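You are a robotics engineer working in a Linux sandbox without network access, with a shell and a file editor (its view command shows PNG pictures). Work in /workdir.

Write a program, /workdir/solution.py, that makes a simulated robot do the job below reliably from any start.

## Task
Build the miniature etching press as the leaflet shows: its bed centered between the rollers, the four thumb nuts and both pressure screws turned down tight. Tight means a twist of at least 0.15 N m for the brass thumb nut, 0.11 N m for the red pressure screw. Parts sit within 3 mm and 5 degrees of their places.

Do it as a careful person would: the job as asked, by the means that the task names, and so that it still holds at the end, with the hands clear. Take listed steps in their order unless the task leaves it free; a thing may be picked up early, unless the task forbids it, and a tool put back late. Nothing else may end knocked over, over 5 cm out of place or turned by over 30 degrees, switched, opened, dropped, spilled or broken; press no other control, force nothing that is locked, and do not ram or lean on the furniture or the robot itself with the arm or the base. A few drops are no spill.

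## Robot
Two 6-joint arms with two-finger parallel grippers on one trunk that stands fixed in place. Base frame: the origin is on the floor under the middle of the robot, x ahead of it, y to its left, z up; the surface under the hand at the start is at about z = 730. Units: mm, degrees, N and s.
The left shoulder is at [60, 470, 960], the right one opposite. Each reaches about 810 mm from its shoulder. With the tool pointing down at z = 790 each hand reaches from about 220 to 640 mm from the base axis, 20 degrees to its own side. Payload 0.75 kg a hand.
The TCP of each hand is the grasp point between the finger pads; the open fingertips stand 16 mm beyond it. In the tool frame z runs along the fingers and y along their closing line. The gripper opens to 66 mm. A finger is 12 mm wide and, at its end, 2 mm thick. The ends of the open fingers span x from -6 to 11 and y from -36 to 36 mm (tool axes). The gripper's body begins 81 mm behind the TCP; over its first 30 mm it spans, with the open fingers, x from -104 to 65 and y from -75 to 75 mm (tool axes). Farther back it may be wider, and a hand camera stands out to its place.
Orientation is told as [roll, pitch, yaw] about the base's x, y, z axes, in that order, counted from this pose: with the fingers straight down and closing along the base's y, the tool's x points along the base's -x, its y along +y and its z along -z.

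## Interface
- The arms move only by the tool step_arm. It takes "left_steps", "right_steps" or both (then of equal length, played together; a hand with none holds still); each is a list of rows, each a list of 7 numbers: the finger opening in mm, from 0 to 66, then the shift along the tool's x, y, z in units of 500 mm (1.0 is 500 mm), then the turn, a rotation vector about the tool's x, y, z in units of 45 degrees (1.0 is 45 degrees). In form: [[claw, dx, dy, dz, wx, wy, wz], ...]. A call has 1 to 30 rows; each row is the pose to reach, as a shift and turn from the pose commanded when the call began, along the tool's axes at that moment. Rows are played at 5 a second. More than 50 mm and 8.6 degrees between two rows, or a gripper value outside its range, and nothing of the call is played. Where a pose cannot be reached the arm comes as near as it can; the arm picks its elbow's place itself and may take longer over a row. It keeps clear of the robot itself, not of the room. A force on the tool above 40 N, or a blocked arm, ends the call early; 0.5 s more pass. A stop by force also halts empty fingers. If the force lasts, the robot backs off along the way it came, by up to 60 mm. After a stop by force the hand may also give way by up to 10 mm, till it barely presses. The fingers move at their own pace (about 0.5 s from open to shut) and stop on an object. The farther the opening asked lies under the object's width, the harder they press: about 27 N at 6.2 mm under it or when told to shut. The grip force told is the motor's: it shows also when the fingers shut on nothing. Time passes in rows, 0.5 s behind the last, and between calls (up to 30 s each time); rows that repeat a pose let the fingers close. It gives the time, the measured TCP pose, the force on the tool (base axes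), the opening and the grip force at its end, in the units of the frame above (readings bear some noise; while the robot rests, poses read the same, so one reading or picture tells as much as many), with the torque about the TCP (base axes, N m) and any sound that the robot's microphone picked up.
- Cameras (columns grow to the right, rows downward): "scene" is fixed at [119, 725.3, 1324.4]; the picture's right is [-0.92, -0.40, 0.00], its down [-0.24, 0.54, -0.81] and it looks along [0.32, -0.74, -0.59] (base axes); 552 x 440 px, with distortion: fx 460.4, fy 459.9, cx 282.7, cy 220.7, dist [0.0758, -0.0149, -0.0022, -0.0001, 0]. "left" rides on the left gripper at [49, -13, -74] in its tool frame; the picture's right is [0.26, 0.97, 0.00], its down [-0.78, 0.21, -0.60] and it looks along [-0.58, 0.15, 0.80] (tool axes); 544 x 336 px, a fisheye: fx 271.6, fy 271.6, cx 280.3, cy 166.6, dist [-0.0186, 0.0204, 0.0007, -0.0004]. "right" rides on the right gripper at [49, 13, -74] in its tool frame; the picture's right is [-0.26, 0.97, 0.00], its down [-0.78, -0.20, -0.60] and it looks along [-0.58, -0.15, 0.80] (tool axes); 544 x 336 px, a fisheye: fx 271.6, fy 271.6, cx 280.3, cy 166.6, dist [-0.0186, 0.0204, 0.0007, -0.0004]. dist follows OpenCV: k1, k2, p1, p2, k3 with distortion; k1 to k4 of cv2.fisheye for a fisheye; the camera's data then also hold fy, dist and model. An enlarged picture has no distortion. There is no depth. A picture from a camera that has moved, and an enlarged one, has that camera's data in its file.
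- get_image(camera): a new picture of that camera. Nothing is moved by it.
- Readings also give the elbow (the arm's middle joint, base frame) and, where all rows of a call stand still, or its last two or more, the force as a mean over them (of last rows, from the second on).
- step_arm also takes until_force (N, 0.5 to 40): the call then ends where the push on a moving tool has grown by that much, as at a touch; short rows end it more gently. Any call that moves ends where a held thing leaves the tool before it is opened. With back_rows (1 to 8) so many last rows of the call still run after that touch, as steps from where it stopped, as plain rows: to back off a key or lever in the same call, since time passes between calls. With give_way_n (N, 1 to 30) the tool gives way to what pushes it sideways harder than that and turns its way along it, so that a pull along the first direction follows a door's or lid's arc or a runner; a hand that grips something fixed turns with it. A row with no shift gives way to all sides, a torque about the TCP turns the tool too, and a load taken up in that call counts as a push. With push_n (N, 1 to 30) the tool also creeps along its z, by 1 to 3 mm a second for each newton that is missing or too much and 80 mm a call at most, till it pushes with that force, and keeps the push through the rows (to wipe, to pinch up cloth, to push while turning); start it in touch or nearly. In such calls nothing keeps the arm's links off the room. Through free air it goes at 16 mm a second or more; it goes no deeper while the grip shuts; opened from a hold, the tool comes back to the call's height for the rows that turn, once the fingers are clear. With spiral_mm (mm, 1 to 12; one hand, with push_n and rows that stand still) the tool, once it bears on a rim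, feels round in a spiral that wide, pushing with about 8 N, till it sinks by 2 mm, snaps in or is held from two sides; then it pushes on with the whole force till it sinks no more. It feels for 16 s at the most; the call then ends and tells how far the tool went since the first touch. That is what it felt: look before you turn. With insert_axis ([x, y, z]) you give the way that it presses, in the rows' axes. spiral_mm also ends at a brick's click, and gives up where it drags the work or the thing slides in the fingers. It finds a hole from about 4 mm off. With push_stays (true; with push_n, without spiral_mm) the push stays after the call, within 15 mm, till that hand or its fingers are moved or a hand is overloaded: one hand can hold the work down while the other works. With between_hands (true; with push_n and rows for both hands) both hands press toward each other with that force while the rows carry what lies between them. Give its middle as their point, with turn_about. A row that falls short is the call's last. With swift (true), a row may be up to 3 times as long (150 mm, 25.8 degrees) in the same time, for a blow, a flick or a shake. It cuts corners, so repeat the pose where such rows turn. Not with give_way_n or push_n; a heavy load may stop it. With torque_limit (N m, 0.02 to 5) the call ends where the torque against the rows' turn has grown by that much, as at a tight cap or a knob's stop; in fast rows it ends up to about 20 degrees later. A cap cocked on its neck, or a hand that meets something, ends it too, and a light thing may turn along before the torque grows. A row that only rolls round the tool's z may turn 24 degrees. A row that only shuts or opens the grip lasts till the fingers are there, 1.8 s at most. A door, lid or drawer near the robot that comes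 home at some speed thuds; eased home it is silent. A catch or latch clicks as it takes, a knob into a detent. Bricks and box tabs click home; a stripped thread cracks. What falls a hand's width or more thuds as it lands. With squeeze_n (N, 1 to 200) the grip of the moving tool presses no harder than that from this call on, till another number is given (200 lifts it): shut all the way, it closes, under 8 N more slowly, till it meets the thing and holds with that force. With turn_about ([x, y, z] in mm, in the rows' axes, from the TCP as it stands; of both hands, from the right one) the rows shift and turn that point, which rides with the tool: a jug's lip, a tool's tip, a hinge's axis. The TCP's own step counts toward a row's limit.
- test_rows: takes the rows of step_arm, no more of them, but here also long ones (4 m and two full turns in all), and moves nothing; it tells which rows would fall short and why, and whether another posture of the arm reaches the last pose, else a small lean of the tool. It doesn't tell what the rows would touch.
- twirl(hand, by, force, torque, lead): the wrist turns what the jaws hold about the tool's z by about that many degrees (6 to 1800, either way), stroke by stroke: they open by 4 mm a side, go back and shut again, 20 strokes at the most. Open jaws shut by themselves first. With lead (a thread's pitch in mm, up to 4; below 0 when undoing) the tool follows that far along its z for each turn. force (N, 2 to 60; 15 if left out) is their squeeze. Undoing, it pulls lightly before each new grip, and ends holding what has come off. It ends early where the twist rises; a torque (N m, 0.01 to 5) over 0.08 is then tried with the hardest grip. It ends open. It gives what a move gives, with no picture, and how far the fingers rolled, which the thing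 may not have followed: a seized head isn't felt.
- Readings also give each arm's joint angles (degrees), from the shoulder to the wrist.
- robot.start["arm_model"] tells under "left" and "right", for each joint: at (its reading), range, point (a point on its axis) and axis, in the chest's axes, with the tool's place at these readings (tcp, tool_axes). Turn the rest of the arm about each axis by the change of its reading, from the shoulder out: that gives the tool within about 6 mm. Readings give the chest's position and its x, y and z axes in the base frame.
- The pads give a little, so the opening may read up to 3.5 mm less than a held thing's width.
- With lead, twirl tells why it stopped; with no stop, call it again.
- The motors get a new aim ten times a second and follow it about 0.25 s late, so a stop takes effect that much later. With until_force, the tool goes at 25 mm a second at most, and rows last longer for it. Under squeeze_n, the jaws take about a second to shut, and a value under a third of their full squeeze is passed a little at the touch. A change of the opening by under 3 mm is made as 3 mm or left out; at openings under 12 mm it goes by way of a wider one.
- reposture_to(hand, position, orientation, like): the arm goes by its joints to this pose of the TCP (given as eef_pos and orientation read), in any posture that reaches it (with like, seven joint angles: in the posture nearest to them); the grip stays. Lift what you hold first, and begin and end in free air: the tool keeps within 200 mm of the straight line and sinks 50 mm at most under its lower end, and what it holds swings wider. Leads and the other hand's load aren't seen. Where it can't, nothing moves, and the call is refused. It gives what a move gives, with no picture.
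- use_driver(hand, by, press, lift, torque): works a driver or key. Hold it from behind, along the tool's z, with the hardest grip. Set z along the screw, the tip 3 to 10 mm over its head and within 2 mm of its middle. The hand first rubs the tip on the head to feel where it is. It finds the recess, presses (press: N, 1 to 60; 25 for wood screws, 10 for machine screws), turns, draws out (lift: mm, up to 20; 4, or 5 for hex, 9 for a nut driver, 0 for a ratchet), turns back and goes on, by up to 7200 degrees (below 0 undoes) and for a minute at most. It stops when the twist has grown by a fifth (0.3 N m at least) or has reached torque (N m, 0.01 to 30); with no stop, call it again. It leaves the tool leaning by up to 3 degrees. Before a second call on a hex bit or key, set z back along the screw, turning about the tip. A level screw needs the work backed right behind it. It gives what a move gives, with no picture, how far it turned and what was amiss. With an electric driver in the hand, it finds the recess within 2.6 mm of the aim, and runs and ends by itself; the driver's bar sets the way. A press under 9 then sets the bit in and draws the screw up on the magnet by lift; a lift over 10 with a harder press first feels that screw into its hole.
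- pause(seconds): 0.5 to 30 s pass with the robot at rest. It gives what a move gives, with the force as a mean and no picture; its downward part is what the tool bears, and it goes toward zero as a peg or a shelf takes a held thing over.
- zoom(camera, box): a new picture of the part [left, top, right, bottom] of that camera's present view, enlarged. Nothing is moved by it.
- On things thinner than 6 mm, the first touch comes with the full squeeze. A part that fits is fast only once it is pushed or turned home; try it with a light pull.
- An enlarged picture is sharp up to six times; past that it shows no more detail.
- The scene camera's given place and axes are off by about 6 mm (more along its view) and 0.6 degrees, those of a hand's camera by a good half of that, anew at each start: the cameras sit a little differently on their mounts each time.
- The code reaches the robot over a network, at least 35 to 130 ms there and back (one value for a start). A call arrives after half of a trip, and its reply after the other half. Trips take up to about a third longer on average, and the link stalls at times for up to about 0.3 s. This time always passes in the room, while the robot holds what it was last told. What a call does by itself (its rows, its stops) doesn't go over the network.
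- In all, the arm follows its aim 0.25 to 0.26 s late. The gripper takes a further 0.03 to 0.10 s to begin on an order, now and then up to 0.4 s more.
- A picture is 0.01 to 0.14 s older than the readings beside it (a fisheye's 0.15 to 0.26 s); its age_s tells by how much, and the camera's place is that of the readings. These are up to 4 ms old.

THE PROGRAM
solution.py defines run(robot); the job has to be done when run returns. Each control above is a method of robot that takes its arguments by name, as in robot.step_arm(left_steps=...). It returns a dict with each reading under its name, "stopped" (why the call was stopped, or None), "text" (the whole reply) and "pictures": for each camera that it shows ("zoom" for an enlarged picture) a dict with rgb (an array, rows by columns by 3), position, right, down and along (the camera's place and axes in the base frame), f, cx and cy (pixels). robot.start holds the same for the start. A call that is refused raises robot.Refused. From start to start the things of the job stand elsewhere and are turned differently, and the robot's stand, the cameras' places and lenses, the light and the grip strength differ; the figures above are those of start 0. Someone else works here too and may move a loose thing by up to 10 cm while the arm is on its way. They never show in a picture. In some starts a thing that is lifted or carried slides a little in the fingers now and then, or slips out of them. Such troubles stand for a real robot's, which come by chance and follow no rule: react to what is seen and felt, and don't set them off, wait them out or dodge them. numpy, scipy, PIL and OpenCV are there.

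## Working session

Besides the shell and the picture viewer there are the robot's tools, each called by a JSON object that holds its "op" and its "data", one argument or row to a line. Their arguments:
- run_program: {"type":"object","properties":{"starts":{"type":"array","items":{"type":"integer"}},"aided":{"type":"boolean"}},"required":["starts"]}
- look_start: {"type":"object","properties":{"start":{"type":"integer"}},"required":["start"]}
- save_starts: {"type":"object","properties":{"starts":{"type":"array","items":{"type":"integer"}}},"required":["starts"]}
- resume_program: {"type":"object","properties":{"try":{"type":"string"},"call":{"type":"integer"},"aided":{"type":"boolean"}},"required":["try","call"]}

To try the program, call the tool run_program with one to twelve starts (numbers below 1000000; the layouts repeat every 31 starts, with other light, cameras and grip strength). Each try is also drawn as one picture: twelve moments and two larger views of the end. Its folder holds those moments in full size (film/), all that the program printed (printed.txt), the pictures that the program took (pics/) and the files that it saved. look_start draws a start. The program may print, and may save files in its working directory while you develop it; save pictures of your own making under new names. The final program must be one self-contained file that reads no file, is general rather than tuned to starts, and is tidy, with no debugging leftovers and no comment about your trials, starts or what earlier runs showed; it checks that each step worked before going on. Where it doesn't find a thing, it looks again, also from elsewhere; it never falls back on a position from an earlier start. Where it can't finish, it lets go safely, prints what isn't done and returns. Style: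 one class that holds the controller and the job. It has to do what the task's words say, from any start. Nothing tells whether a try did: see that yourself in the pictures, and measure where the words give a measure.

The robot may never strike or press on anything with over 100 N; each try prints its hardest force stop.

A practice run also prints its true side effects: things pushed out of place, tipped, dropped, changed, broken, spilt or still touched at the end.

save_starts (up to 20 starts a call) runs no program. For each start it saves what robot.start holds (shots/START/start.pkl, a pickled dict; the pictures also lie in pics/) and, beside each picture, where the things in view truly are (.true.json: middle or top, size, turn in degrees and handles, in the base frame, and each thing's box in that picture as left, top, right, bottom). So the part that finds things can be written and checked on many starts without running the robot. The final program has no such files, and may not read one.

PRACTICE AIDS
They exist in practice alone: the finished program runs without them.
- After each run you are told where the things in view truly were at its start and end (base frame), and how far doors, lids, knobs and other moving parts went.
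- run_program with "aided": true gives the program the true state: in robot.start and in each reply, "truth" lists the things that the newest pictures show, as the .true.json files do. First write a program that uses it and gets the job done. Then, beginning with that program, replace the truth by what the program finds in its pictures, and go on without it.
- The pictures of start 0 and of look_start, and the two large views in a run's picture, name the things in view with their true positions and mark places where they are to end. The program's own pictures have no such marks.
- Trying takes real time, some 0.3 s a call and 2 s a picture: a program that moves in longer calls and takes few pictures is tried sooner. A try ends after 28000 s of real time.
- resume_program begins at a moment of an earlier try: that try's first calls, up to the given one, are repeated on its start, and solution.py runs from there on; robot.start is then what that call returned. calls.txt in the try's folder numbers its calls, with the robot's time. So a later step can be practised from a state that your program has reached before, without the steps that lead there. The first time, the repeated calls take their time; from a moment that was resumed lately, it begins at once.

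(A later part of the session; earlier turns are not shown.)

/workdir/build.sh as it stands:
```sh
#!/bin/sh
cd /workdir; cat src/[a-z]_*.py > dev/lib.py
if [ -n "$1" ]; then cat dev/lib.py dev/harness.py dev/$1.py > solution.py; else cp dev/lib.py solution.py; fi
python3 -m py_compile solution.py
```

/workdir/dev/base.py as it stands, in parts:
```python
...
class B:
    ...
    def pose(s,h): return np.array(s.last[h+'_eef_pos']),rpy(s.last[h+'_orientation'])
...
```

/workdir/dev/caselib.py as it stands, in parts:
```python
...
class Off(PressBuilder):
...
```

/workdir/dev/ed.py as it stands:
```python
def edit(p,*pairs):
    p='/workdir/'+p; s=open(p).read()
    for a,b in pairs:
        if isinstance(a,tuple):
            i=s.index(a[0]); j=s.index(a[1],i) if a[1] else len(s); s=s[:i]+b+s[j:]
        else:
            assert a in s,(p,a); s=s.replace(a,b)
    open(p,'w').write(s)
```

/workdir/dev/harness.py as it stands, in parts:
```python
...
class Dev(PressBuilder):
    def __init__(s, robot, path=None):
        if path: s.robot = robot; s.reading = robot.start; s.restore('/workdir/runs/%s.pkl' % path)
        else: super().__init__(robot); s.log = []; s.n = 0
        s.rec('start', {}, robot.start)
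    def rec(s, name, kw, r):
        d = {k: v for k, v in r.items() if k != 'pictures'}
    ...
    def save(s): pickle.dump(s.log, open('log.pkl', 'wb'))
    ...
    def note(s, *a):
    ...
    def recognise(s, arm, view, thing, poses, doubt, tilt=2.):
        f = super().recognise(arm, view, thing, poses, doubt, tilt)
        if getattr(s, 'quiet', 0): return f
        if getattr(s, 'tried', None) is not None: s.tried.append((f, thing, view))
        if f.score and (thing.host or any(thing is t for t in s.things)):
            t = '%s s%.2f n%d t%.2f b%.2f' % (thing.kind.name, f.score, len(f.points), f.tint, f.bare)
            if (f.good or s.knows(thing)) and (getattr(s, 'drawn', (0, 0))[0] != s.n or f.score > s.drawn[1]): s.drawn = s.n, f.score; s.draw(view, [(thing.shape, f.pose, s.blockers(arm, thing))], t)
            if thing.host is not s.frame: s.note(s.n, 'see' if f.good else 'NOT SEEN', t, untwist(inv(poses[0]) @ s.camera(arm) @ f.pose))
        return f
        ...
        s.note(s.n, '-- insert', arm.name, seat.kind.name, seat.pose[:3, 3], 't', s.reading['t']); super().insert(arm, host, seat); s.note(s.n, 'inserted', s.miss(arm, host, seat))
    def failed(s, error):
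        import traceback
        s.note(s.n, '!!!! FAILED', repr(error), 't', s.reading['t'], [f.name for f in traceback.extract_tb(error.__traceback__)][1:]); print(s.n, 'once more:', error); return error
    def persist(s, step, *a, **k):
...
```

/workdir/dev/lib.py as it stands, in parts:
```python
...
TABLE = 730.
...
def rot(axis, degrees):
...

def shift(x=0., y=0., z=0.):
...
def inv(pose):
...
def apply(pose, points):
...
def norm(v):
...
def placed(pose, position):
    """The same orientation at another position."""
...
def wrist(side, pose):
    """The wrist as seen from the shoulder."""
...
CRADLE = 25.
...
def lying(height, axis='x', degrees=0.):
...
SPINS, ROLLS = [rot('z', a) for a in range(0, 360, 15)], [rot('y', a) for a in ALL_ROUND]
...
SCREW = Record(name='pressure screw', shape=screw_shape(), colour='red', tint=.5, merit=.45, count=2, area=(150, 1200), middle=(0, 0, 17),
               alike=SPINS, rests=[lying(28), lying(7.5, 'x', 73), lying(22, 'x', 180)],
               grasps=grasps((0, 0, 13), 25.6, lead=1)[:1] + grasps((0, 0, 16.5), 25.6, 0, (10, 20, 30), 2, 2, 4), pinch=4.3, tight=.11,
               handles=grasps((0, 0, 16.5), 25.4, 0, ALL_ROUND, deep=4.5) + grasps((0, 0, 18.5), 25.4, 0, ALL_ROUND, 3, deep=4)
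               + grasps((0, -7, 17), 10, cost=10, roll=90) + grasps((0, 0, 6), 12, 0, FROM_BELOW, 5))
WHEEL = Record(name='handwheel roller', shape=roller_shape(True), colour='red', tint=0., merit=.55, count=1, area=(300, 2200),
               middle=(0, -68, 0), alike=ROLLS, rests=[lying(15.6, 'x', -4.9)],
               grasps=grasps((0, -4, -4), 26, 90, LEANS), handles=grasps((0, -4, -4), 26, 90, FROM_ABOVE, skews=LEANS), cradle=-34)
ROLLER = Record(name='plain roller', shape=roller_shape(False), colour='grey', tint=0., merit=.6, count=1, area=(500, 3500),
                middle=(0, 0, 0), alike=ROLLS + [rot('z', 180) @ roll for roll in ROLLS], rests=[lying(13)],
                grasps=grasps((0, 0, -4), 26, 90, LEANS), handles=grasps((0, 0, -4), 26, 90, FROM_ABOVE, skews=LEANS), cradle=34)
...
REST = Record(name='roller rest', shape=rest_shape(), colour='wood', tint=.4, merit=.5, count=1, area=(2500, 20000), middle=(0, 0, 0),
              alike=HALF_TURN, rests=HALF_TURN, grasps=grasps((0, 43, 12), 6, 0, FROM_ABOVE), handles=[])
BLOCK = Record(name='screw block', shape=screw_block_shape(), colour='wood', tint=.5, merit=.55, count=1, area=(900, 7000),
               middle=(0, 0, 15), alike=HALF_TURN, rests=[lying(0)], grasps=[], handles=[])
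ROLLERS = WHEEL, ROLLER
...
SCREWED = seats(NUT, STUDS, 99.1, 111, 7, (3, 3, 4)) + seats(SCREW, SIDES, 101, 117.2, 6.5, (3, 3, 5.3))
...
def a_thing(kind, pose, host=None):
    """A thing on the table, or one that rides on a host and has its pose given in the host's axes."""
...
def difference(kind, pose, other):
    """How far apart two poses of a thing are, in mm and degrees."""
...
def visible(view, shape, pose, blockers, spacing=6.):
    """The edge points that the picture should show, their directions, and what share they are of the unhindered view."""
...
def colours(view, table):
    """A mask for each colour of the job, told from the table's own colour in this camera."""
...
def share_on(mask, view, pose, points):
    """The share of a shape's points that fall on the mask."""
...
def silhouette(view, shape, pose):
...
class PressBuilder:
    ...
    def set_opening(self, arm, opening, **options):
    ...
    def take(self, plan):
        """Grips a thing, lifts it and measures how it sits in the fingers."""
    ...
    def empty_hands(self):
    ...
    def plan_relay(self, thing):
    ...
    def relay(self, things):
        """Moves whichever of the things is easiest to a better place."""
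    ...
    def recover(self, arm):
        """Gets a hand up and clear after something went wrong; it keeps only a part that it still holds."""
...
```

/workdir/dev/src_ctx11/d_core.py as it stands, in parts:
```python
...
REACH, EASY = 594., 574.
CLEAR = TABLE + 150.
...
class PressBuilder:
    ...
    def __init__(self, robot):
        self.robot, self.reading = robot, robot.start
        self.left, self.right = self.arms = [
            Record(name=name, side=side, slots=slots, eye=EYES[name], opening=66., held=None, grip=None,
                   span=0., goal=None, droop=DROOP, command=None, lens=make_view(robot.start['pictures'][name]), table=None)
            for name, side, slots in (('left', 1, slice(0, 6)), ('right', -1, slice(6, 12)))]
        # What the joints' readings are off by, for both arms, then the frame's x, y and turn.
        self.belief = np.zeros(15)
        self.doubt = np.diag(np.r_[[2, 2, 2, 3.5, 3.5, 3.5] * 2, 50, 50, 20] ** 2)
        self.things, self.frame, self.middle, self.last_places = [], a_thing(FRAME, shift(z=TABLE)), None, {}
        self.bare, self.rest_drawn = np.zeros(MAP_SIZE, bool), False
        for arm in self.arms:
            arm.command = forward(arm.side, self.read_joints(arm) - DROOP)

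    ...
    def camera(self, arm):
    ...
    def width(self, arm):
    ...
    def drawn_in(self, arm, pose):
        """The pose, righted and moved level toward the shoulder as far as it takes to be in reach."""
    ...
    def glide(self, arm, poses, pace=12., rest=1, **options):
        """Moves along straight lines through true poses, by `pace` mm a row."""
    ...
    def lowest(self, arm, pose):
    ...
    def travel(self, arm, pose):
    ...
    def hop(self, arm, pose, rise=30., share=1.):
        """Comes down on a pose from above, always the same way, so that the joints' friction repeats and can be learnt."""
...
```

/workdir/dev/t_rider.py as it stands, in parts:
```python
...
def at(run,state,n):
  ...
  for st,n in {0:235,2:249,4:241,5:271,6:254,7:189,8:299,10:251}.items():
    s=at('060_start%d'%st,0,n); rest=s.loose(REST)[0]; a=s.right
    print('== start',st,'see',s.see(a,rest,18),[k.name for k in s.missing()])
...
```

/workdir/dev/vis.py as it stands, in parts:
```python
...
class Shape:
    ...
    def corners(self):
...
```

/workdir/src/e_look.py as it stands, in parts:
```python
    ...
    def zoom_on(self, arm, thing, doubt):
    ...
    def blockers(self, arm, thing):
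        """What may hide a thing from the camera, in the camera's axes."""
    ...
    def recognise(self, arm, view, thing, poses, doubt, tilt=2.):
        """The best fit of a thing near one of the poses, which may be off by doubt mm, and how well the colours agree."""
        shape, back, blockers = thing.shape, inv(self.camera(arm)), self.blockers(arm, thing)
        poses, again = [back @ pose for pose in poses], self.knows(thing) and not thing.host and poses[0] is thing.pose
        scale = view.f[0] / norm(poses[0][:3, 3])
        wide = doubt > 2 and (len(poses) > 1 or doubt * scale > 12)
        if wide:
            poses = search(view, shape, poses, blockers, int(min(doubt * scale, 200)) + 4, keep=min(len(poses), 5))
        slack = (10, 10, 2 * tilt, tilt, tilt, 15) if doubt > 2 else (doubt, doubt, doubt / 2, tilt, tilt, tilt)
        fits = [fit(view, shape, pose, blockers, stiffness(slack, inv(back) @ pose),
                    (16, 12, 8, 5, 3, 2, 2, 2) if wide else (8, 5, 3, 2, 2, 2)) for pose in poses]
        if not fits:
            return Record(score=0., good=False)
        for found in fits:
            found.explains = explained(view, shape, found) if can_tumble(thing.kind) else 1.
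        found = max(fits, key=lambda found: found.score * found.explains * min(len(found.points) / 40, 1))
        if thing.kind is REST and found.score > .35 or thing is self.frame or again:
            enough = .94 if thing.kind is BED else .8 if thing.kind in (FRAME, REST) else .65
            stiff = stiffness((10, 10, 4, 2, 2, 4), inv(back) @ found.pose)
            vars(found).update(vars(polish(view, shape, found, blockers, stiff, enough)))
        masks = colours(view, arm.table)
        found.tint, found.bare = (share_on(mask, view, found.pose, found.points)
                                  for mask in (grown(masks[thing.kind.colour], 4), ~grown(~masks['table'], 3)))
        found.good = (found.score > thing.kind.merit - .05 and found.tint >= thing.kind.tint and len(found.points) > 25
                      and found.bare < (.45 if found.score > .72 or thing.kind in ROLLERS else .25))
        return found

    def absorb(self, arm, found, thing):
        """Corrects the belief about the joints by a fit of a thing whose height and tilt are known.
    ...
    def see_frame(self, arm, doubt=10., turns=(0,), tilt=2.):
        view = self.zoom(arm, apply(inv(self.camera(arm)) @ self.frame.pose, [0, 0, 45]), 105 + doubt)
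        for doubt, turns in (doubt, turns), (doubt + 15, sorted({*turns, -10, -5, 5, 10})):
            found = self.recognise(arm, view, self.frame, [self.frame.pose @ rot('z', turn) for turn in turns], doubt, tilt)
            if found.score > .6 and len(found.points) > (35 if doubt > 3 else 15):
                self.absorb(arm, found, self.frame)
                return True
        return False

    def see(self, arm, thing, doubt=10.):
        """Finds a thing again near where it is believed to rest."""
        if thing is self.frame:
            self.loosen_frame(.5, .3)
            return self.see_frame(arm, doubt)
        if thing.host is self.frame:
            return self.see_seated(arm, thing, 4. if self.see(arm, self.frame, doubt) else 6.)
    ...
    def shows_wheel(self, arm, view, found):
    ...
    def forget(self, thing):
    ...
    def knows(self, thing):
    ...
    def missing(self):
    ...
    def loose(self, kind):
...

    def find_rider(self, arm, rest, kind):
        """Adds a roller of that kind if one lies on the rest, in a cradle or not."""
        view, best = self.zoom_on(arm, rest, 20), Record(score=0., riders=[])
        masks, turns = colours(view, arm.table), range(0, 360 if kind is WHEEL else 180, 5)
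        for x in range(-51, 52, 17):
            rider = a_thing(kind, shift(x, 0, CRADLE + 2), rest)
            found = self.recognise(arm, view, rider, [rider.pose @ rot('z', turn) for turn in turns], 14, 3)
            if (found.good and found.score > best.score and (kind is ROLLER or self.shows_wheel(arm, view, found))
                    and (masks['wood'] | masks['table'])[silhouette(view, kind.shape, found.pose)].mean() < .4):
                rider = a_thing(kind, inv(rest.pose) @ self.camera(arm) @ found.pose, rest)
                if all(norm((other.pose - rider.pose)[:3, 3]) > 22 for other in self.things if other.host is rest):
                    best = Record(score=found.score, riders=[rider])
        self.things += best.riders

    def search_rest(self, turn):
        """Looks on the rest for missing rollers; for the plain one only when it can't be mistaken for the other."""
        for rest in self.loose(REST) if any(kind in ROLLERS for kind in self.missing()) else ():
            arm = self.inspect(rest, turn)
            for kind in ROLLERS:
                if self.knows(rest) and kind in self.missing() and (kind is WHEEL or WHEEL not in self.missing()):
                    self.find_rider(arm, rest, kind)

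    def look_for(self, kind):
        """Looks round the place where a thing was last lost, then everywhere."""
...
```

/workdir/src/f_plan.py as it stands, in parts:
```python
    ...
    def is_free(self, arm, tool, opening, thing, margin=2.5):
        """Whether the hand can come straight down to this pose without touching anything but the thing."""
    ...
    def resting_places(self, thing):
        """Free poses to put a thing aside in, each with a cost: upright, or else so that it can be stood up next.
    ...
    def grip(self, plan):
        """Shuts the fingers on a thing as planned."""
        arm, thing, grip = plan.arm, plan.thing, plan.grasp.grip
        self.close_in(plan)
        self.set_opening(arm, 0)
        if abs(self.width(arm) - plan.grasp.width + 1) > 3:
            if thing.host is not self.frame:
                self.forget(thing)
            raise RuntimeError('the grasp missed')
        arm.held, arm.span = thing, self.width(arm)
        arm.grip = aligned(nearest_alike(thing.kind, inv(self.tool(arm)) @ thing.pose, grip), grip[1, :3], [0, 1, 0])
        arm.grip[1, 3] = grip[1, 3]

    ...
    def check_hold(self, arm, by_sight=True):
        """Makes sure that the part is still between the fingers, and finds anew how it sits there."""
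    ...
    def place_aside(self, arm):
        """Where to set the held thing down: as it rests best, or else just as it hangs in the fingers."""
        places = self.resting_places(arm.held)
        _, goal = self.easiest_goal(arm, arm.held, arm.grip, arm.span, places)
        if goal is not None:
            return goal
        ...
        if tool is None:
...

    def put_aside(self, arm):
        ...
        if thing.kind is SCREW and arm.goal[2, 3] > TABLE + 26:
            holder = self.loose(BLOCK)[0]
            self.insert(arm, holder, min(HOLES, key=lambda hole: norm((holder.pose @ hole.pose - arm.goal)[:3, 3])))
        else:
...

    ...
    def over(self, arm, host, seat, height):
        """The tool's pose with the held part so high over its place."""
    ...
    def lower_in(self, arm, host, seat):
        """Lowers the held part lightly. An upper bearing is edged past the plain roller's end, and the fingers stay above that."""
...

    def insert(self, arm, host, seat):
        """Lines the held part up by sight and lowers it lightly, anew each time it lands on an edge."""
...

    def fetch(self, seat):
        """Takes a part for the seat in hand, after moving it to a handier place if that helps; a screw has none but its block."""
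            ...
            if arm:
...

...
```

```bash
cd /workdir; python3 - <<'E'
exec(open('dev/ed.py').read())
edit('src/e_look.py',
(("    def find_rider(","    def search_rest("),'''    def find_rider(self, arm, rest, kind):
        """Adds a roller of that kind if one lies on the rest, in a cradle or not, or is propped on its edge."""
        view, best = self.zoom_on(arm, rest, 45), Record(score=.7, riders=[])
        masks, back = colours(view, arm.table), inv(self.camera(arm))
        steel = ~masks['wood'] & ~masks['table'] & (view.tone[..., 0] > 4.4)
        for x, y in product(range(-96, 97, 16), repeat=2):
            ways = [lying(CRADLE + 2)] if abs(x) < 60 and abs(y) < 20 else [lying(17, 'x', tilt) for tilt in (-6, 6)]
            rider = a_thing(kind, shift(x, y) @ ways[0], rest)
            if share_on(steel, view, back @ rider.pose, list(product(range(-8, 9, 2), range(-8, 9, 2), [0]))) < .4:
                continue
            poses = [rest.pose @ shift(x, y) @ rot('z', turn) @ way for turn in range(0, 360 if kind is WHEEL else 180, 5) for way in ways]
            found = self.recognise(arm, view, rider, poses, 12, 3)
            if found.good and found.score > best.score and (kind is ROLLER or self.shows_wheel(arm, view, found)):
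                rider = a_thing(kind, inv(back @ rest.pose) @ found.pose, rest)
                if (masks['wood'][silhouette(view, kind.shape, found.pose)].mean() < .4
                        and all(norm((other.pose - rider.pose)[:3, 3]) > 22 for other in self.things if other.kind in ROLLERS)):
                    best = Record(score=found.score, riders=[rider])
        self.things += best.riders

'''),
("return Record(score=0., good=False)","return Record(score=0., good=False, points=())"),
("""                self.absorb(arm, found, self.frame)
                return True
        return False
""","""                self.absorb(arm, found, self.frame)
                return True
            if self.is_hidden(arm, self.frame):
                break
        return False

    def is_hidden(self, arm, thing):
        \"\"\"Whether too little of a thing is in view to tell where it is.\"\"\"
        return len(visible(arm.lens, thing.kind.shape, inv(self.camera(arm)) @ thing.pose, self.blockers(arm, thing), 3.7)[0]) < 45
"""))
edit('src/f_plan.py',
(("    def insert(","    def fetch("),'''    def peek(self, arm, host):
        """Looks at the host from so far aside that the fingers and their load don't hide it."""
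        here = self.tool(arm)
        above = shift(z=max(0, CLEAR - self.lowest(arm, here))) @ here
        eye, ray = apply(above, arm.eye[:3, 3]), above[:3, :3] @ [-.2, 0, 1]
        way = apply(host.pose, host.kind.middle) - eye
        self.glide(arm, [self.drawn_in(arm, pose) for pose in (above, shift(*way - ray * way[2] / ray[2]) @ above)], 25)
        seen = self.see(arm, host, 12)
        self.glide(arm, [self.drawn_in(arm, pose) for pose in (above, here)], 25)
        return seen

    def insert(self, arm, host, place):
        """Lines the held part up by sight and lowers it lightly, anew each time it lands on an edge.

        A nut or screw that keeps missing is tried at spots on a spiral round its place.
        """
        seat, grip, misses = place, arm.grip, 0
        low = (host.pose @ seat.pose)[2, 3] + seat.entry + seat.kind.shape.corners[:, 2].min()
        rise, high = max(30., apply(host.pose, host.kind.shape.corners)[:, 2].max() + 3 - low), False
        self.travel(arm, self.drawn_in(arm, self.over(arm, host, seat, seat.entry + rise + 10)))
        for attempt in range(24):
            if attempt < 2 or attempt % 3 == 0:
                self.check_hold(arm)
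                if attempt:
                    self.see(arm, host, 2)
                elif (self.is_hidden(arm, host) or not self.see(arm, host, 12)) and not self.peek(arm, host):
                    raise RuntimeError("the %s can't be seen" % host.kind.name)
                tool = self.over(arm, host, seat, seat.drop)
                if max(difference(seat.kind, arm.grip, grip)) > 4 and not (
                        norm(wrist(arm.side, tool)) < REACH + 5 and self.is_free(arm, tool, arm.span, arm.held, -1.)):
                    raise RuntimeError('the %s has turned in the fingers' % seat.kind.name)
            miss = self.miss(arm, host, seat)
            was_high, high = high, attempt > 0 and miss[2] > seat.entry + 7
            if was_high and high:
                raise RuntimeError("something lies in the %s's place" % seat.kind.name)
            if attempt and not high and norm(miss[:2]) < 1.1 and norm(miss[3:]) < 2:
                if self.lower_in(arm, host, seat):
                    return
                self.rise(arm, max(seat.entry + 6 - self.miss(arm, host, seat)[2], 0))
                aside = apply(rot('z', 137.5 * misses), [.75 * np.sqrt(misses) * (seat.kind.alike is SPINS), 0, 0])
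                seat, misses = Record(**{**vars(place), 'pose': shift(*aside) @ place.pose}), misses + 1
            if not attempt and rise > 30:
                self.hop(arm, self.drawn_in(arm, self.over(arm, host, seat, seat.entry + rise - 15)), 20)
            self.hop(arm, self.over(arm, host, seat, seat.entry + 3), rise, .5 if attempt else 1.)
        raise RuntimeError("the %s doesn't go in" % seat.kind.name)

'''),
("        places = self.resting_places(arm.held)\n","        places = [(cost, pose) for cost, pose in self.resting_places(arm.held) if arm.balks < 2 or pose[2, 3] < TABLE + 26]\n"),
("""            holder = self.loose(BLOCK)[0]
""","""            holder, arm.balks = self.loose(BLOCK)[0], arm.balks + 1
"""),
("        arm.held, arm.span = thing, self.width(arm)","        arm.held, arm.span, arm.balks = thing, self.width(arm), 0"))
edit('src/d_core.py',("held=None, grip=None,\n","held=None, grip=None, balks=0,\n"))
E
./build.sh full; cat > dev/t_rider2.py <<'E'
__name__='x'; exec(open('/workdir/dev/t_rider.py').read())
_rec=Off.recognise
def rec(s,arm,view,thing,*a):
    f=_rec(s,arm,view,thing,*a)
    if thing.kind in ROLLERS: s.sc.append(round(f.score,2))
    return f
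Off.recognise=rec
C=[('060_start%d'%st,0,n) for st,n in {0:235,2:249,4:241,5:271,6:254,7:189,8:299,10:251}.items()]
C+=[('061_start4',400,n) for n in (411,420,430,467,501,535,579,664,963)]+[('061_start61',547,n) for n in (560,597)]
for run,st,n in C:
    s=at(run,st,n); a=s.right; s.sc=[]
    if a.held: s.forget(a.held); a.held=None
    rest=s.loose(REST)[0]; ok=s.see(a,rest,18)
    T={t['name']:t for t in s.tr}; R=[t for k,t in T.items() if 'rest' in k][0]
    for kind in ROLLERS:
        if kind in s.missing():
            t=time.time(); s.find_rider(a,rest,kind); r=s.loose(kind)
            print(run,n,ok,kind.name,'%.1fs'%(time.time()-t),len(s.sc),sorted(s.sc)[-4:],r and (r[0].seat[:3,3],r[0].seat[:3,1]),'true',[((inv(rest.pose)[:3,:3]@(np.subtract(t['centre'],[*R['centre'][:2],TABLE]))).round(1),t['tilt']) for k,t in T.items() if kind.name.split()[0] in k and 'tilt' in t or kind.name.split()[0] in k and t.update(tilt=0) is None])
E
python3 dev/t_rider2.py
```

```text
060_start0 235 True handwheel roller 7.0s 22 [0.54, 0.55, 0.87, 0.87] (array([-34.13,  -3.74,  23.64]), array([ 0.01,  1.  , -0.03])) true [(array([-35. , -13.4,  25. ]), 11)]
060_start2 249 True plain roller 3.2s 17 [0.8, 0.82, 0.83, 0.97] (array([ 29.67, -16.07,  11.03]), array([0.  , 0.99, 0.1 ])) true [(array([24.2, -6.6, 32. ]), 11)]
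060_start4 241 True handwheel roller 9.0s 26 [0.79, 0.79, 0.79, 0.79] (array([-12.17,  -8.15,  23.01]), array([-0.42,  0.91,  0.02])) true [(array([ -7.7, -17.8,  25. ]), 122)]
060_start5 271 True handwheel roller 10.2s 35 [0.84, 0.94, 0.96, 0.97] (array([-33.73,  -4.58,  22.15]), array([ 0.02,  1.  , -0.04])) true [(array([-33.9, -15.3,  25. ]), 34)]
060_start6 254 True plain roller 3.3s 18 [0.85, 0.86, 0.87, 0.87] (array([23.2 , -8.3 , 29.16]), array([0.01, 1.  , 0.01])) true [(array([22.6, -8.4, 32. ]), 11)]
060_start7 189 True handwheel roller 12.2s 35 [0.75, 0.77, 0.78, 0.78] (array([-42.77,  -9.46,  28.68]), array([ 0.01,  1.  , -0.03])) true [(array([-44.1, -19.8,  32. ]), 11)]
060_start8 299 True plain roller 4.6s 23 [0.9, 0.91, 0.91, 0.91] (array([35.43, -3.9 , 22.23]), array([-0.,  1., -0.])) true [(array([34.9, -4.2, 25. ]), 11)]
060_start10 251 True plain roller 3.1s 16 [0.92, 0.92, 0.92, 0.92] (array([ 24.76, -10.99,  30.11]), array([0.02, 1.  , 0.  ])) true [(array([ 25.1, -12.5,  32. ]), 11)]
061_start4 411 True plain roller 1.5s 5 [0.32, 0.33, 0.36, 0.4] [] true [(array([ 80.3, -30.3,  18. ]), 35)]
061_start4 420 True plain roller 2.5s 11 [0.8, 0.8, 0.8, 0.82] (array([ 80.18, -27.33,  14.91]), array([-0.99,  0.02,  0.12])) true [(array([ 80. , -30.9,  18. ]), 35)]
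061_start4 430 True plain roller 0.6s 2 [0.39, 0.44] [] true [(array([ 80.1, -30.7,  18. ]), 35)]
061_start4 467 True plain roller 1.2s 4 [0.27, 0.36, 0.36, 0.47] [] true [(array([ 80.1, -30.7,  18. ]), 35)]
061_start4 501 True plain roller 2.9s 12 [0.74, 0.74, 0.79, 0.8] (array([ 80.2 , -27.32,  15.45]), array([-0.99,  0.02,  0.12])) true [(array([ 80.1, -30.9,  18. ]), 35)]
061_start4 535 True plain roller 0.7s 2 [0.39, 0.55] [] true [(array([ 80. , -31.1,  18. ]), 35)]
061_start4 579 True plain roller 0.6s 2 [0.41, 0.47] [] true [(array([ 80.2, -30.6,  18. ]), 35)]
061_start4 664 True plain roller 0.9s 3 [0.3, 0.34, 0.44] [] true [(array([ 81.9, -16.3,  17. ]), 12)]
061_start4 963 True plain roller 1.2s 5 [0.47, 0.5, 0.58, 0.72] (array([ 84.9 , -14.94,  11.5 ]), array([-0.91, -0.4 ,  0.1 ])) true [(array([ 84.1, -16.1,  17. ]), 9)]Traceback (most recent call last):
  File "/workdir/dev/t_rider2.py", line 14, in <module>
    T={t['name']:t for t in s.tr}; R=[t for k,t in T.items() if 'rest' in k][0]
                                     ~~~~~~~~~~~~~~~~~~~~~~~~~~~~~~~~~~~~~~~^^^
IndexError: list index out of range
```

```bash
cd /workdir; python3 - <<'E'
exec(open('dev/ed.py').read())
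edit('src/e_look.py',("if abs(x) < 60 and abs(y) < 20 else","if max(abs(x), abs(y)) < 60 else"))
edit('dev/t_rider2.py',("R=[t for k,t in T.items() if 'rest' in k][0]","R=([t for k,t in T.items() if 'rest' in k]+[dict(centre=rest.pose[:3,3])])[0]"))
edit('dev/harness.py',("s.log = []\nNAMED","s.log = []\n        for a in s.arms: vars(a).setdefault('balks', 0)\nNAMED"),
("    def failed(s, error):","    def peek(s, arm, host):\n        s.note(s.n, '-- peek', host.kind.name); return super().peek(arm, host)\n    def failed(s, error):"),
("            if thing.host is not s.frame: s.note(","            if thing.host is not s.frame and (f.good or s.knows(thing)): s.note("))
E
./build.sh full; python3 dev/t_rider2.py | cut -c1-200; W=150 dev/nt.sh 061_start4 2200 2300 | grep MARK; cat > dev/x25.py <<'E'
def run(robot):
    s=Dev(robot,'061_start4/state_2222')
    try:
        s.persist(s.screw_on, SCREWED[-1])
    finally: s.save()
E
```

```text
060_start0 235 True handwheel roller 5.6s 20 [0.54, 0.55, 0.87, 0.87] (array([-34.13,  -3.74,  23.64]), array([ 0.01,  1.  , -0.03])) true [(array([-35. , -13.4,  25. ]), 11)]
060_start2 249 True plain roller 2.5s 16 [0.79, 0.8, 0.82, 0.97] (array([25.88, -8.44, 23.24]), array([ 0.03,  1.  , -0.  ])) true [(array([24.2, -6.6, 32. ]), 11)]
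060_start4 241 True handwheel roller 7.2s 24 [0.79, 0.79, 0.79, 0.79] (array([-12.17,  -8.15,  23.01]), array([-0.42,  0.91,  0.02])) true [(array([ -7.7, -17.8,  25. ]), 122)]
060_start5 271 True handwheel roller 9.0s 34 [0.84, 0.94, 0.96, 0.97] (array([-33.73,  -4.58,  22.15]), array([ 0.02,  1.  , -0.04])) true [(array([-33.9, -15.3,  25. ]), 34)]
060_start6 254 True plain roller 2.8s 18 [0.85, 0.86, 0.87, 0.87] (array([23.2 , -8.3 , 29.16]), array([0.01, 1.  , 0.01])) true [(array([22.6, -8.4, 32. ]), 11)]
060_start7 189 True handwheel roller 11.0s 33 [0.75, 0.77, 0.78, 0.78] (array([-42.77,  -9.46,  28.68]), array([ 0.01,  1.  , -0.03])) true [(array([-44.1, -19.8,  32. ]), 11)]
060_start8 299 True plain roller 3.8s 22 [0.9, 0.91, 0.91, 0.91] (array([35.43, -3.9 , 22.23]), array([-0.,  1., -0.])) true [(array([34.9, -4.2, 25. ]), 11)]
060_start10 251 True plain roller 2.5s 17 [0.92, 0.92, 0.92, 0.92] (array([ 24.76, -10.99,  30.11]), array([0.02, 1.  , 0.  ])) true [(array([ 25.1, -12.5,  32. ]), 11)]
061_start4 411 True plain roller 1.3s 5 [0.32, 0.33, 0.36, 0.4] [] true [(array([ 80.3, -30.3,  18. ]), 35)]
061_start4 420 True plain roller 2.2s 11 [0.8, 0.8, 0.8, 0.82] (array([ 80.18, -27.33,  14.91]), array([-0.99,  0.02,  0.12])) true [(array([ 80. , -30.9,  18. ]), 35)]
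061_start4 430 True plain roller 0.6s 2 [0.39, 0.44] [] true [(array([ 80.1, -30.7,  18. ]), 35)]
061_start4 467 True plain roller 1.1s 4 [0.27, 0.36, 0.36, 0.47] [] true [(array([ 80.1, -30.7,  18. ]), 35)]
061_start4 501 True plain roller 2.5s 12 [0.74, 0.74, 0.79, 0.8] (array([ 80.2 , -27.32,  15.45]), array([-0.99,  0.02,  0.12])) true [(array([ 80.1, -30.9,  18. ]), 35)]
061_start4 535 True plain roller 0.6s 2 [0.39, 0.55] [] true [(array([ 80. , -31.1,  18. ]), 35)]
061_start4 579 True plain roller 0.6s 2 [0.41, 0.47] [] true [(array([ 80.2, -30.6,  18. ]), 35)]
061_start4 664 True plain roller 0.8s 3 [0.3, 0.34, 0.44] [] true [(array([ 81.9, -16.3,  17. ]), 12)]
061_start4 963 True plain roller 1.1s 5 [0.47, 0.5, 0.58, 0.72] (array([ 84.9 , -14.94,  11.5 ]), array([-0.91, -0.4 ,  0.1 ])) true [(array([ 84.1, -16.1,  17. ]), 9)]
061_start61 560 True plain roller 1.1s 6 [0.23, 0.31, 0.32, 0.4] [] true [(array([50.7, -6.6, 29. ]), 124)]
061_start61 597 True plain roller 2.5s 14 [0.87, 0.87, 0.91, 0.91] (array([44.15, -1.09, 22.93]), array([-0.2 ,  0.98, -0.01])) true [(array([52.7, -5.6, 29. ]), 124)]
2222 ==== MARK screw_on pressure screw t 2781.3
```

```bash
cd /workdir; python3 - <<'E'
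exec(open('dev/ed.py').read())
edit('src/e_look.py',("inv(back @ rest.pose) @ found.pose, rest)","inv(back @ rest.pose) @ placed(found.pose, .99 * found.pose[:3, 3]), rest)"),
('''or is propped on its edge."""''','''or is propped on its edge.

        Its bevels make it look a hundredth farther off than it is.
        """'''))
E
cat > dev/x26.py <<'E'
def drop(s,t,h,v=(0,0)):
    p=s.plan_relay(t)
    if p.cost==np.inf: raise RuntimeError('no plan to drop')
    s.take(p); a=p.arm
    s.glide(a,[s.drawn_in(a,shift(*v,h)@s.tool(a))],30,0); s.note(s.n,'#### DROP',t.kind.name); print(s.n,'DROP',t.kind.name)
    try: s.set_opening(a,min(a.span+4,66))
    except RuntimeError: pass
    s.set_opening(a,0); s.recover(a)
def upright(s):
    for _ in range(6):
        if SCREW in s.missing() and not any(a.held for a in s.arms): s.look_for(SCREW)
        s.empty_hands()
        ts=[t for t in s.loose(SCREW) if t.pose[2,2]<.9]
        if ts: s.relay(ts)
        elif SCREW in s.missing(): raise RuntimeError('screw missing')
        else: return
    raise RuntimeError('not upright')
def run(robot):
    s=Dev(robot); rng=np.random.default_rng(int(robot.start['left_eef_pos'][0]*10))
    def dropper(): drop(s,s.loose(SCREW)[rng.integers(2)],rng.uniform(10,50),rng.normal(size=2)*4)
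    def stander(): upright(s)
    try:
        s.persist(s.calibrate); s.persist(s.survey); s.persist(s.place_frame)
        for k in range(4):
            if all(t.pose[2,2]>.9 for t in s.loose(SCREW)): s.persist(dropper,tries=3)
            s.persist(stander,tries=6); print(s.n,'upright')
    except RuntimeError as e: print('gave up',e)
    finally: s.save()
E
./build.sh x26
```

```text
(no output)
```

{"op": "run_program", "data": {
  "starts": [4,5,8,13],
  "aided": true
}}

```text
start 4: the program ran to its end; ended at 1161 s after 1069 calls; force stops 0; side effects: none; picture: runs/062_start4/film.png
truly, at the start (base frame, mm): handwheel roller middle [406.0, -129.0, 755.0], turned -123.0 degrees; miniature press bed middle [385.0, 214.0, 734.0], turned -59.0 degrees; plain steel roller middle [469.0, -157.0, 755.0], turned -123.0 degrees; brass lower bearing middle [368.0, 325.0, 739.0], turned -176.0 degrees; black upper bearing middle [525.0, 357.0, 741.0], turned 113.0 degrees; press bridge middle [229.0, 309.0, 736.0], turned 101.0 degrees; brass lower bearing middle [563.0, 248.0, 739.0], turned 159.0 degrees; black upper bearing middle [268.0, 374.0, 741.0], turned 120.0 degrees; press bridge middle [562.0, 87.0, 736.0], turned -3.0 degrees; brass thumb nut middle [227.0, -67.0, 737.0], turned -114.0 degrees; brass thumb nut middle [312.0, -106.0, 737.0], turned 97.0 degrees; red pressure screw middle [458.0, -303.0, 758.0], turned -118.0 degrees; brass thumb nut middle [258.0, -143.0, 737.0], turned -107.0 degrees; brass thumb nut middle [209.0, -239.0, 737.0], turned -91.0 degrees; red pressure screw middle [433.0, -349.0, 758.0], turned -118.0 degrees; roller rest middle [441.0, -137.0, 743.0], turned -123.0 degrees
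truly, at the end (base frame, mm): handwheel roller middle [406.0, -129.0, 755.0], turned -123.0 degrees; miniature press bed middle [385.0, 214.0, 734.0], turned -59.0 degrees; plain steel roller middle [469.0, -157.0, 755.0], turned -123.0 degrees; black upper bearing middle [525.0, 357.0, 741.0], turned 113.0 degrees; press bridge middle [229.0, 309.0, 736.0], turned 101.0 degrees; brass lower bearing middle [563.0, 248.0, 739.0], turned 159.0 degrees; black upper bearing middle [268.0, 374.0, 741.0], turned 120.0 degrees; press bridge middle [562.0, 87.0, 736.0], turned -3.0 degrees; brass thumb nut middle [312.0, -106.0, 737.0], turned 97.0 degrees; red pressure screw middle [448.0, -306.0, 761.0], turned -88.0 degrees; brass thumb nut middle [258.0, -143.0, 737.0], turned -107.0 degrees; brass thumb nut middle [209.0, -239.0, 737.0], turned -91.0 degrees; red pressure screw middle [431.0, -347.0, 758.0], turned 36.0 degrees; roller rest middle [441.0, -137.0, 743.0], turned -123.0 degrees; miniature press frame middle [313.0, -1.0, 782.0], turned -86.0 degrees; leaflet middle [715.0, 53.0, 863.0], turned -87.0 degrees
197 DROP pressure screw
222 once more: the grasp missed
291 upright
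305 DROP pressure screw
411 once more: screw missing
515 once more: screw missing
626 once more: screw missing
730 once more: screw missing
958 once more: screw missing
1069 once more: screw missing
gave up screw missing

start 5: the program ran to its end; ended at 1043 s after 893 calls; force stops 0; side effects: none; picture: runs/062_start5/film.png
truly, at the start (base frame, mm): handwheel roller middle [513.0, -127.0, 755.0], turned -85.0 degrees; miniature press bed middle [485.0, 263.0, 734.0], turned -87.0 degrees; plain steel roller middle [580.0, -111.0, 755.0], turned -85.0 degrees; brass lower bearing middle [320.0, 248.0, 739.0], turned -75.0 degrees; black upper bearing middle [315.0, 191.0, 741.0], turned 168.0 degrees; press bridge middle [462.0, 406.0, 736.0], turned -91.0 degrees; brass lower bearing middle [716.0, 293.0, 739.0], turned -24.0 degrees; black upper bearing middle [268.0, 264.0, 741.0], turned 30.0 degrees; press bridge middle [573.0, 346.0, 736.0], turned 120.0 degrees; brass thumb nut middle [363.0, -53.0, 737.0], turned -129.0 degrees; brass thumb nut middle [283.0, -79.0, 737.0], turned -77.0 degrees; red pressure screw middle [434.0, -236.0, 758.0], turned -99.0 degrees; brass thumb nut middle [324.0, -166.0, 737.0], turned -5.0 degrees; brass thumb nut middle [366.0, -112.0, 737.0], turned -97.0 degrees; red pressure screw middle [426.0, -288.0, 758.0], turned -99.0 degrees; screw block middle [430.0, -262.0, 741.0], turned -99.0 degrees
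truly, at the end (base frame, mm): handwheel roller middle [512.0, -128.0, 755.0], turned -86.0 degrees; miniature press bed middle [485.0, 263.0, 734.0], turned -87.0 degrees; plain steel roller middle [580.0, -111.0, 755.0], turned -85.0 degrees; brass lower bearing middle [320.0, 248.0, 739.0], turned -75.0 degrees; black upper bearing middle [315.0, 191.0, 741.0], turned 168.0 degrees; press bridge middle [462.0, 406.0, 736.0], turned -91.0 degrees; brass lower bearing middle [716.0, 293.0, 739.0], turned -24.0 degrees; black upper bearing middle [268.0, 264.0, 741.0], turned 30.0 degrees; press bridge middle [573.0, 346.0, 736.0], turned 120.0 degrees; brass thumb nut middle [501.0, -418.0, 737.0], turned 172.0 degrees; brass thumb nut middle [402.0, -377.0, 737.0], turned -124.0 degrees; red pressure screw middle [562.0, -191.0, 739.0], turned 59.0 degrees; brass thumb nut middle [324.0, -166.0, 737.0], turned -5.0 degrees; brass thumb nut middle [366.0, -112.0, 737.0], turned -97.0 degrees; red pressure screw middle [431.0, -284.0, 758.0], turned 175.0 degrees; screw block middle [434.0, -259.0, 741.0], turned -97.0 degrees
219 DROP pressure screw
273 once more: the grasp missed
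347 upright
361 DROP pressure screw
460 once more: screw missing
558 once more: screw missing
662 once more: screw missing
759 once more: screw missing
880 once more: the pressure screw is out of reach
893 once more: the pressure screw is out of reach
gave up the pressure screw is out of reach

start 8: the program ran to its end; ended at 682 s after 493 calls; force stops 0; side effects: none; picture: runs/062_start8/film.png
truly, at the start (base frame, mm): handwheel roller middle [524.0, -133.0, 755.0], turned -88.0 degrees; miniature press bed middle [466.0, 239.0, 734.0], turned -93.0 degrees; plain steel roller middle [591.0, -120.0, 755.0], turned -88.0 degrees; brass lower bearing middle [617.0, 170.0, 739.0], turned 59.0 degrees; black upper bearing middle [533.0, -29.0, 741.0], turned -113.0 degrees; press bridge middle [318.0, 46.0, 736.0], turned 176.0 degrees; brass lower bearing middle [324.0, 129.0, 739.0], turned -28.0 degrees; black upper bearing middle [324.0, 269.0, 741.0], turned -85.0 degrees; press bridge middle [426.0, 364.0, 736.0], turned -91.0 degrees; brass thumb nut middle [436.0, -44.0, 737.0], turned -107.0 degrees; brass thumb nut middle [301.0, -67.0, 737.0], turned -100.0 degrees; red pressure screw middle [467.0, -263.0, 758.0], turned -60.0 degrees; brass thumb nut middle [448.0, -142.0, 737.0], turned -78.0 degrees; brass thumb nut middle [392.0, -210.0, 737.0], turned -102.0 degrees; red pressure screw middle [493.0, -308.0, 758.0], turned -60.0 degrees; screw block middle [480.0, -285.0, 741.0], turned -60.0 degrees
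truly, at the end (base frame, mm): handwheel roller middle [524.0, -133.0, 755.0], turned -88.0 degrees; miniature press bed middle [466.0, 239.0, 734.0], turned -93.0 degrees; plain steel roller middle [591.0, -120.0, 755.0], turned -88.0 degrees; brass lower bearing middle [617.0, 170.0, 739.0], turned 59.0 degrees; black upper bearing middle [533.0, -29.0, 741.0], turned -113.0 degrees; brass lower bearing middle [469.0, 470.0, 739.0], turned 91.0 degrees; brass thumb nut middle [436.0, -44.0, 737.0], turned -107.0 degrees; brass thumb nut middle [483.0, -411.0, 737.0], turned -159.0 degrees; red pressure screw middle [466.0, -263.0, 758.0], turned 102.0 degrees; brass thumb nut middle [448.0, -142.0, 737.0], turned -78.0 degrees; brass thumb nut middle [392.0, -210.0, 737.0], turned -102.0 degrees; red pressure screw middle [494.0, -307.0, 758.0], turned 162.0 degrees; screw block middle [480.0, -285.0, 741.0], turned -56.0 degrees; roller rest middle [556.0, -120.0, 743.0], turned -88.0 degrees; miniature press frame middle [310.0, -10.0, 782.0], turned -87.0 degrees; leaflet middle [770.0, 29.0, 863.0], turned -86.0 degrees
105 once more: the bridge is not where it was
269 DROP pressure screw
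340 upright
356 DROP pressure screw
406 upright
420 DROP pressure screw
470 upright
485 DROP pressure screw
493 upright

start 13: the program ran to its end; ended at 689 s after 517 calls; force stops 0; side effects: none; picture: runs/062_start13/film.png
truly, at the start (base frame, mm): handwheel roller middle [459.0, -204.0, 755.0], turned -81.0 degrees; miniature press bed middle [440.0, 115.0, 734.0], turned -90.0 degrees; plain steel roller middle [525.0, -183.0, 755.0], turned -81.0 degrees; brass lower bearing middle [374.0, 266.0, 739.0], turned 42.0 degrees; black upper bearing middle [447.0, 375.0, 741.0], turned 12.0 degrees; press bridge middle [323.0, 229.0, 736.0], turned 12.0 degrees; brass lower bearing middle [546.0, -9.0, 739.0], turned -133.0 degrees; black upper bearing middle [554.0, 221.0, 741.0], turned 172.0 degrees; press bridge middle [270.0, 90.0, 736.0], turned 87.0 degrees; brass thumb nut middle [224.0, -71.0, 737.0], turned -78.0 degrees; brass thumb nut middle [305.0, -124.0, 737.0], turned -121.0 degrees; red pressure screw middle [475.0, -340.0, 758.0], turned -53.0 degrees; brass thumb nut middle [236.0, -123.0, 737.0], turned -121.0 degrees; brass thumb nut middle [366.0, -371.0, 737.0], turned -116.0 degrees; red pressure screw middle [506.0, -382.0, 758.0], turned -53.0 degrees; roller rest middle [490.0, -186.0, 743.0], turned -81.0 degrees
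truly, at the end (base frame, mm): handwheel roller middle [459.0, -204.0, 755.0], turned -81.0 degrees; miniature press bed middle [440.0, 115.0, 734.0], turned -90.0 degrees; plain steel roller middle [525.0, -183.0, 755.0], turned -81.0 degrees; brass lower bearing middle [374.0, 266.0, 739.0], turned 42.0 degrees; black upper bearing middle [447.0, 375.0, 741.0], turned 12.0 degrees; press bridge middle [323.0, 229.0, 736.0], turned 12.0 degrees; brass lower bearing middle [546.0, -9.0, 739.0], turned -133.0 degrees; black upper bearing middle [554.0, 221.0, 741.0], turned 172.0 degrees; press bridge middle [270.0, 90.0, 736.0], turned 87.0 degrees; brass thumb nut middle [396.0, -440.0, 737.0], turned 120.0 degrees; brass thumb nut middle [305.0, -124.0, 737.0], turned -121.0 degrees; red pressure screw middle [476.0, -340.0, 758.0], turned 123.0 degrees; brass thumb nut middle [236.0, -123.0, 737.0], turned -121.0 degrees; brass thumb nut middle [366.0, -371.0, 737.0], turned -116.0 degrees; red pressure screw middle [507.0, -382.0, 758.0], turned -102.0 degrees; screw block middle [490.0, -361.0, 741.0], turned -53.0 degrees
143 once more: a pose was out of reach
160 DROP pressure screw
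205 upright
220 DROP pressure screw
294 upright
310 DROP pressure screw
384 upright
399 DROP pressure screw
424 once more: the grasp missed
444 once more: the grasp missed
517 upright
```

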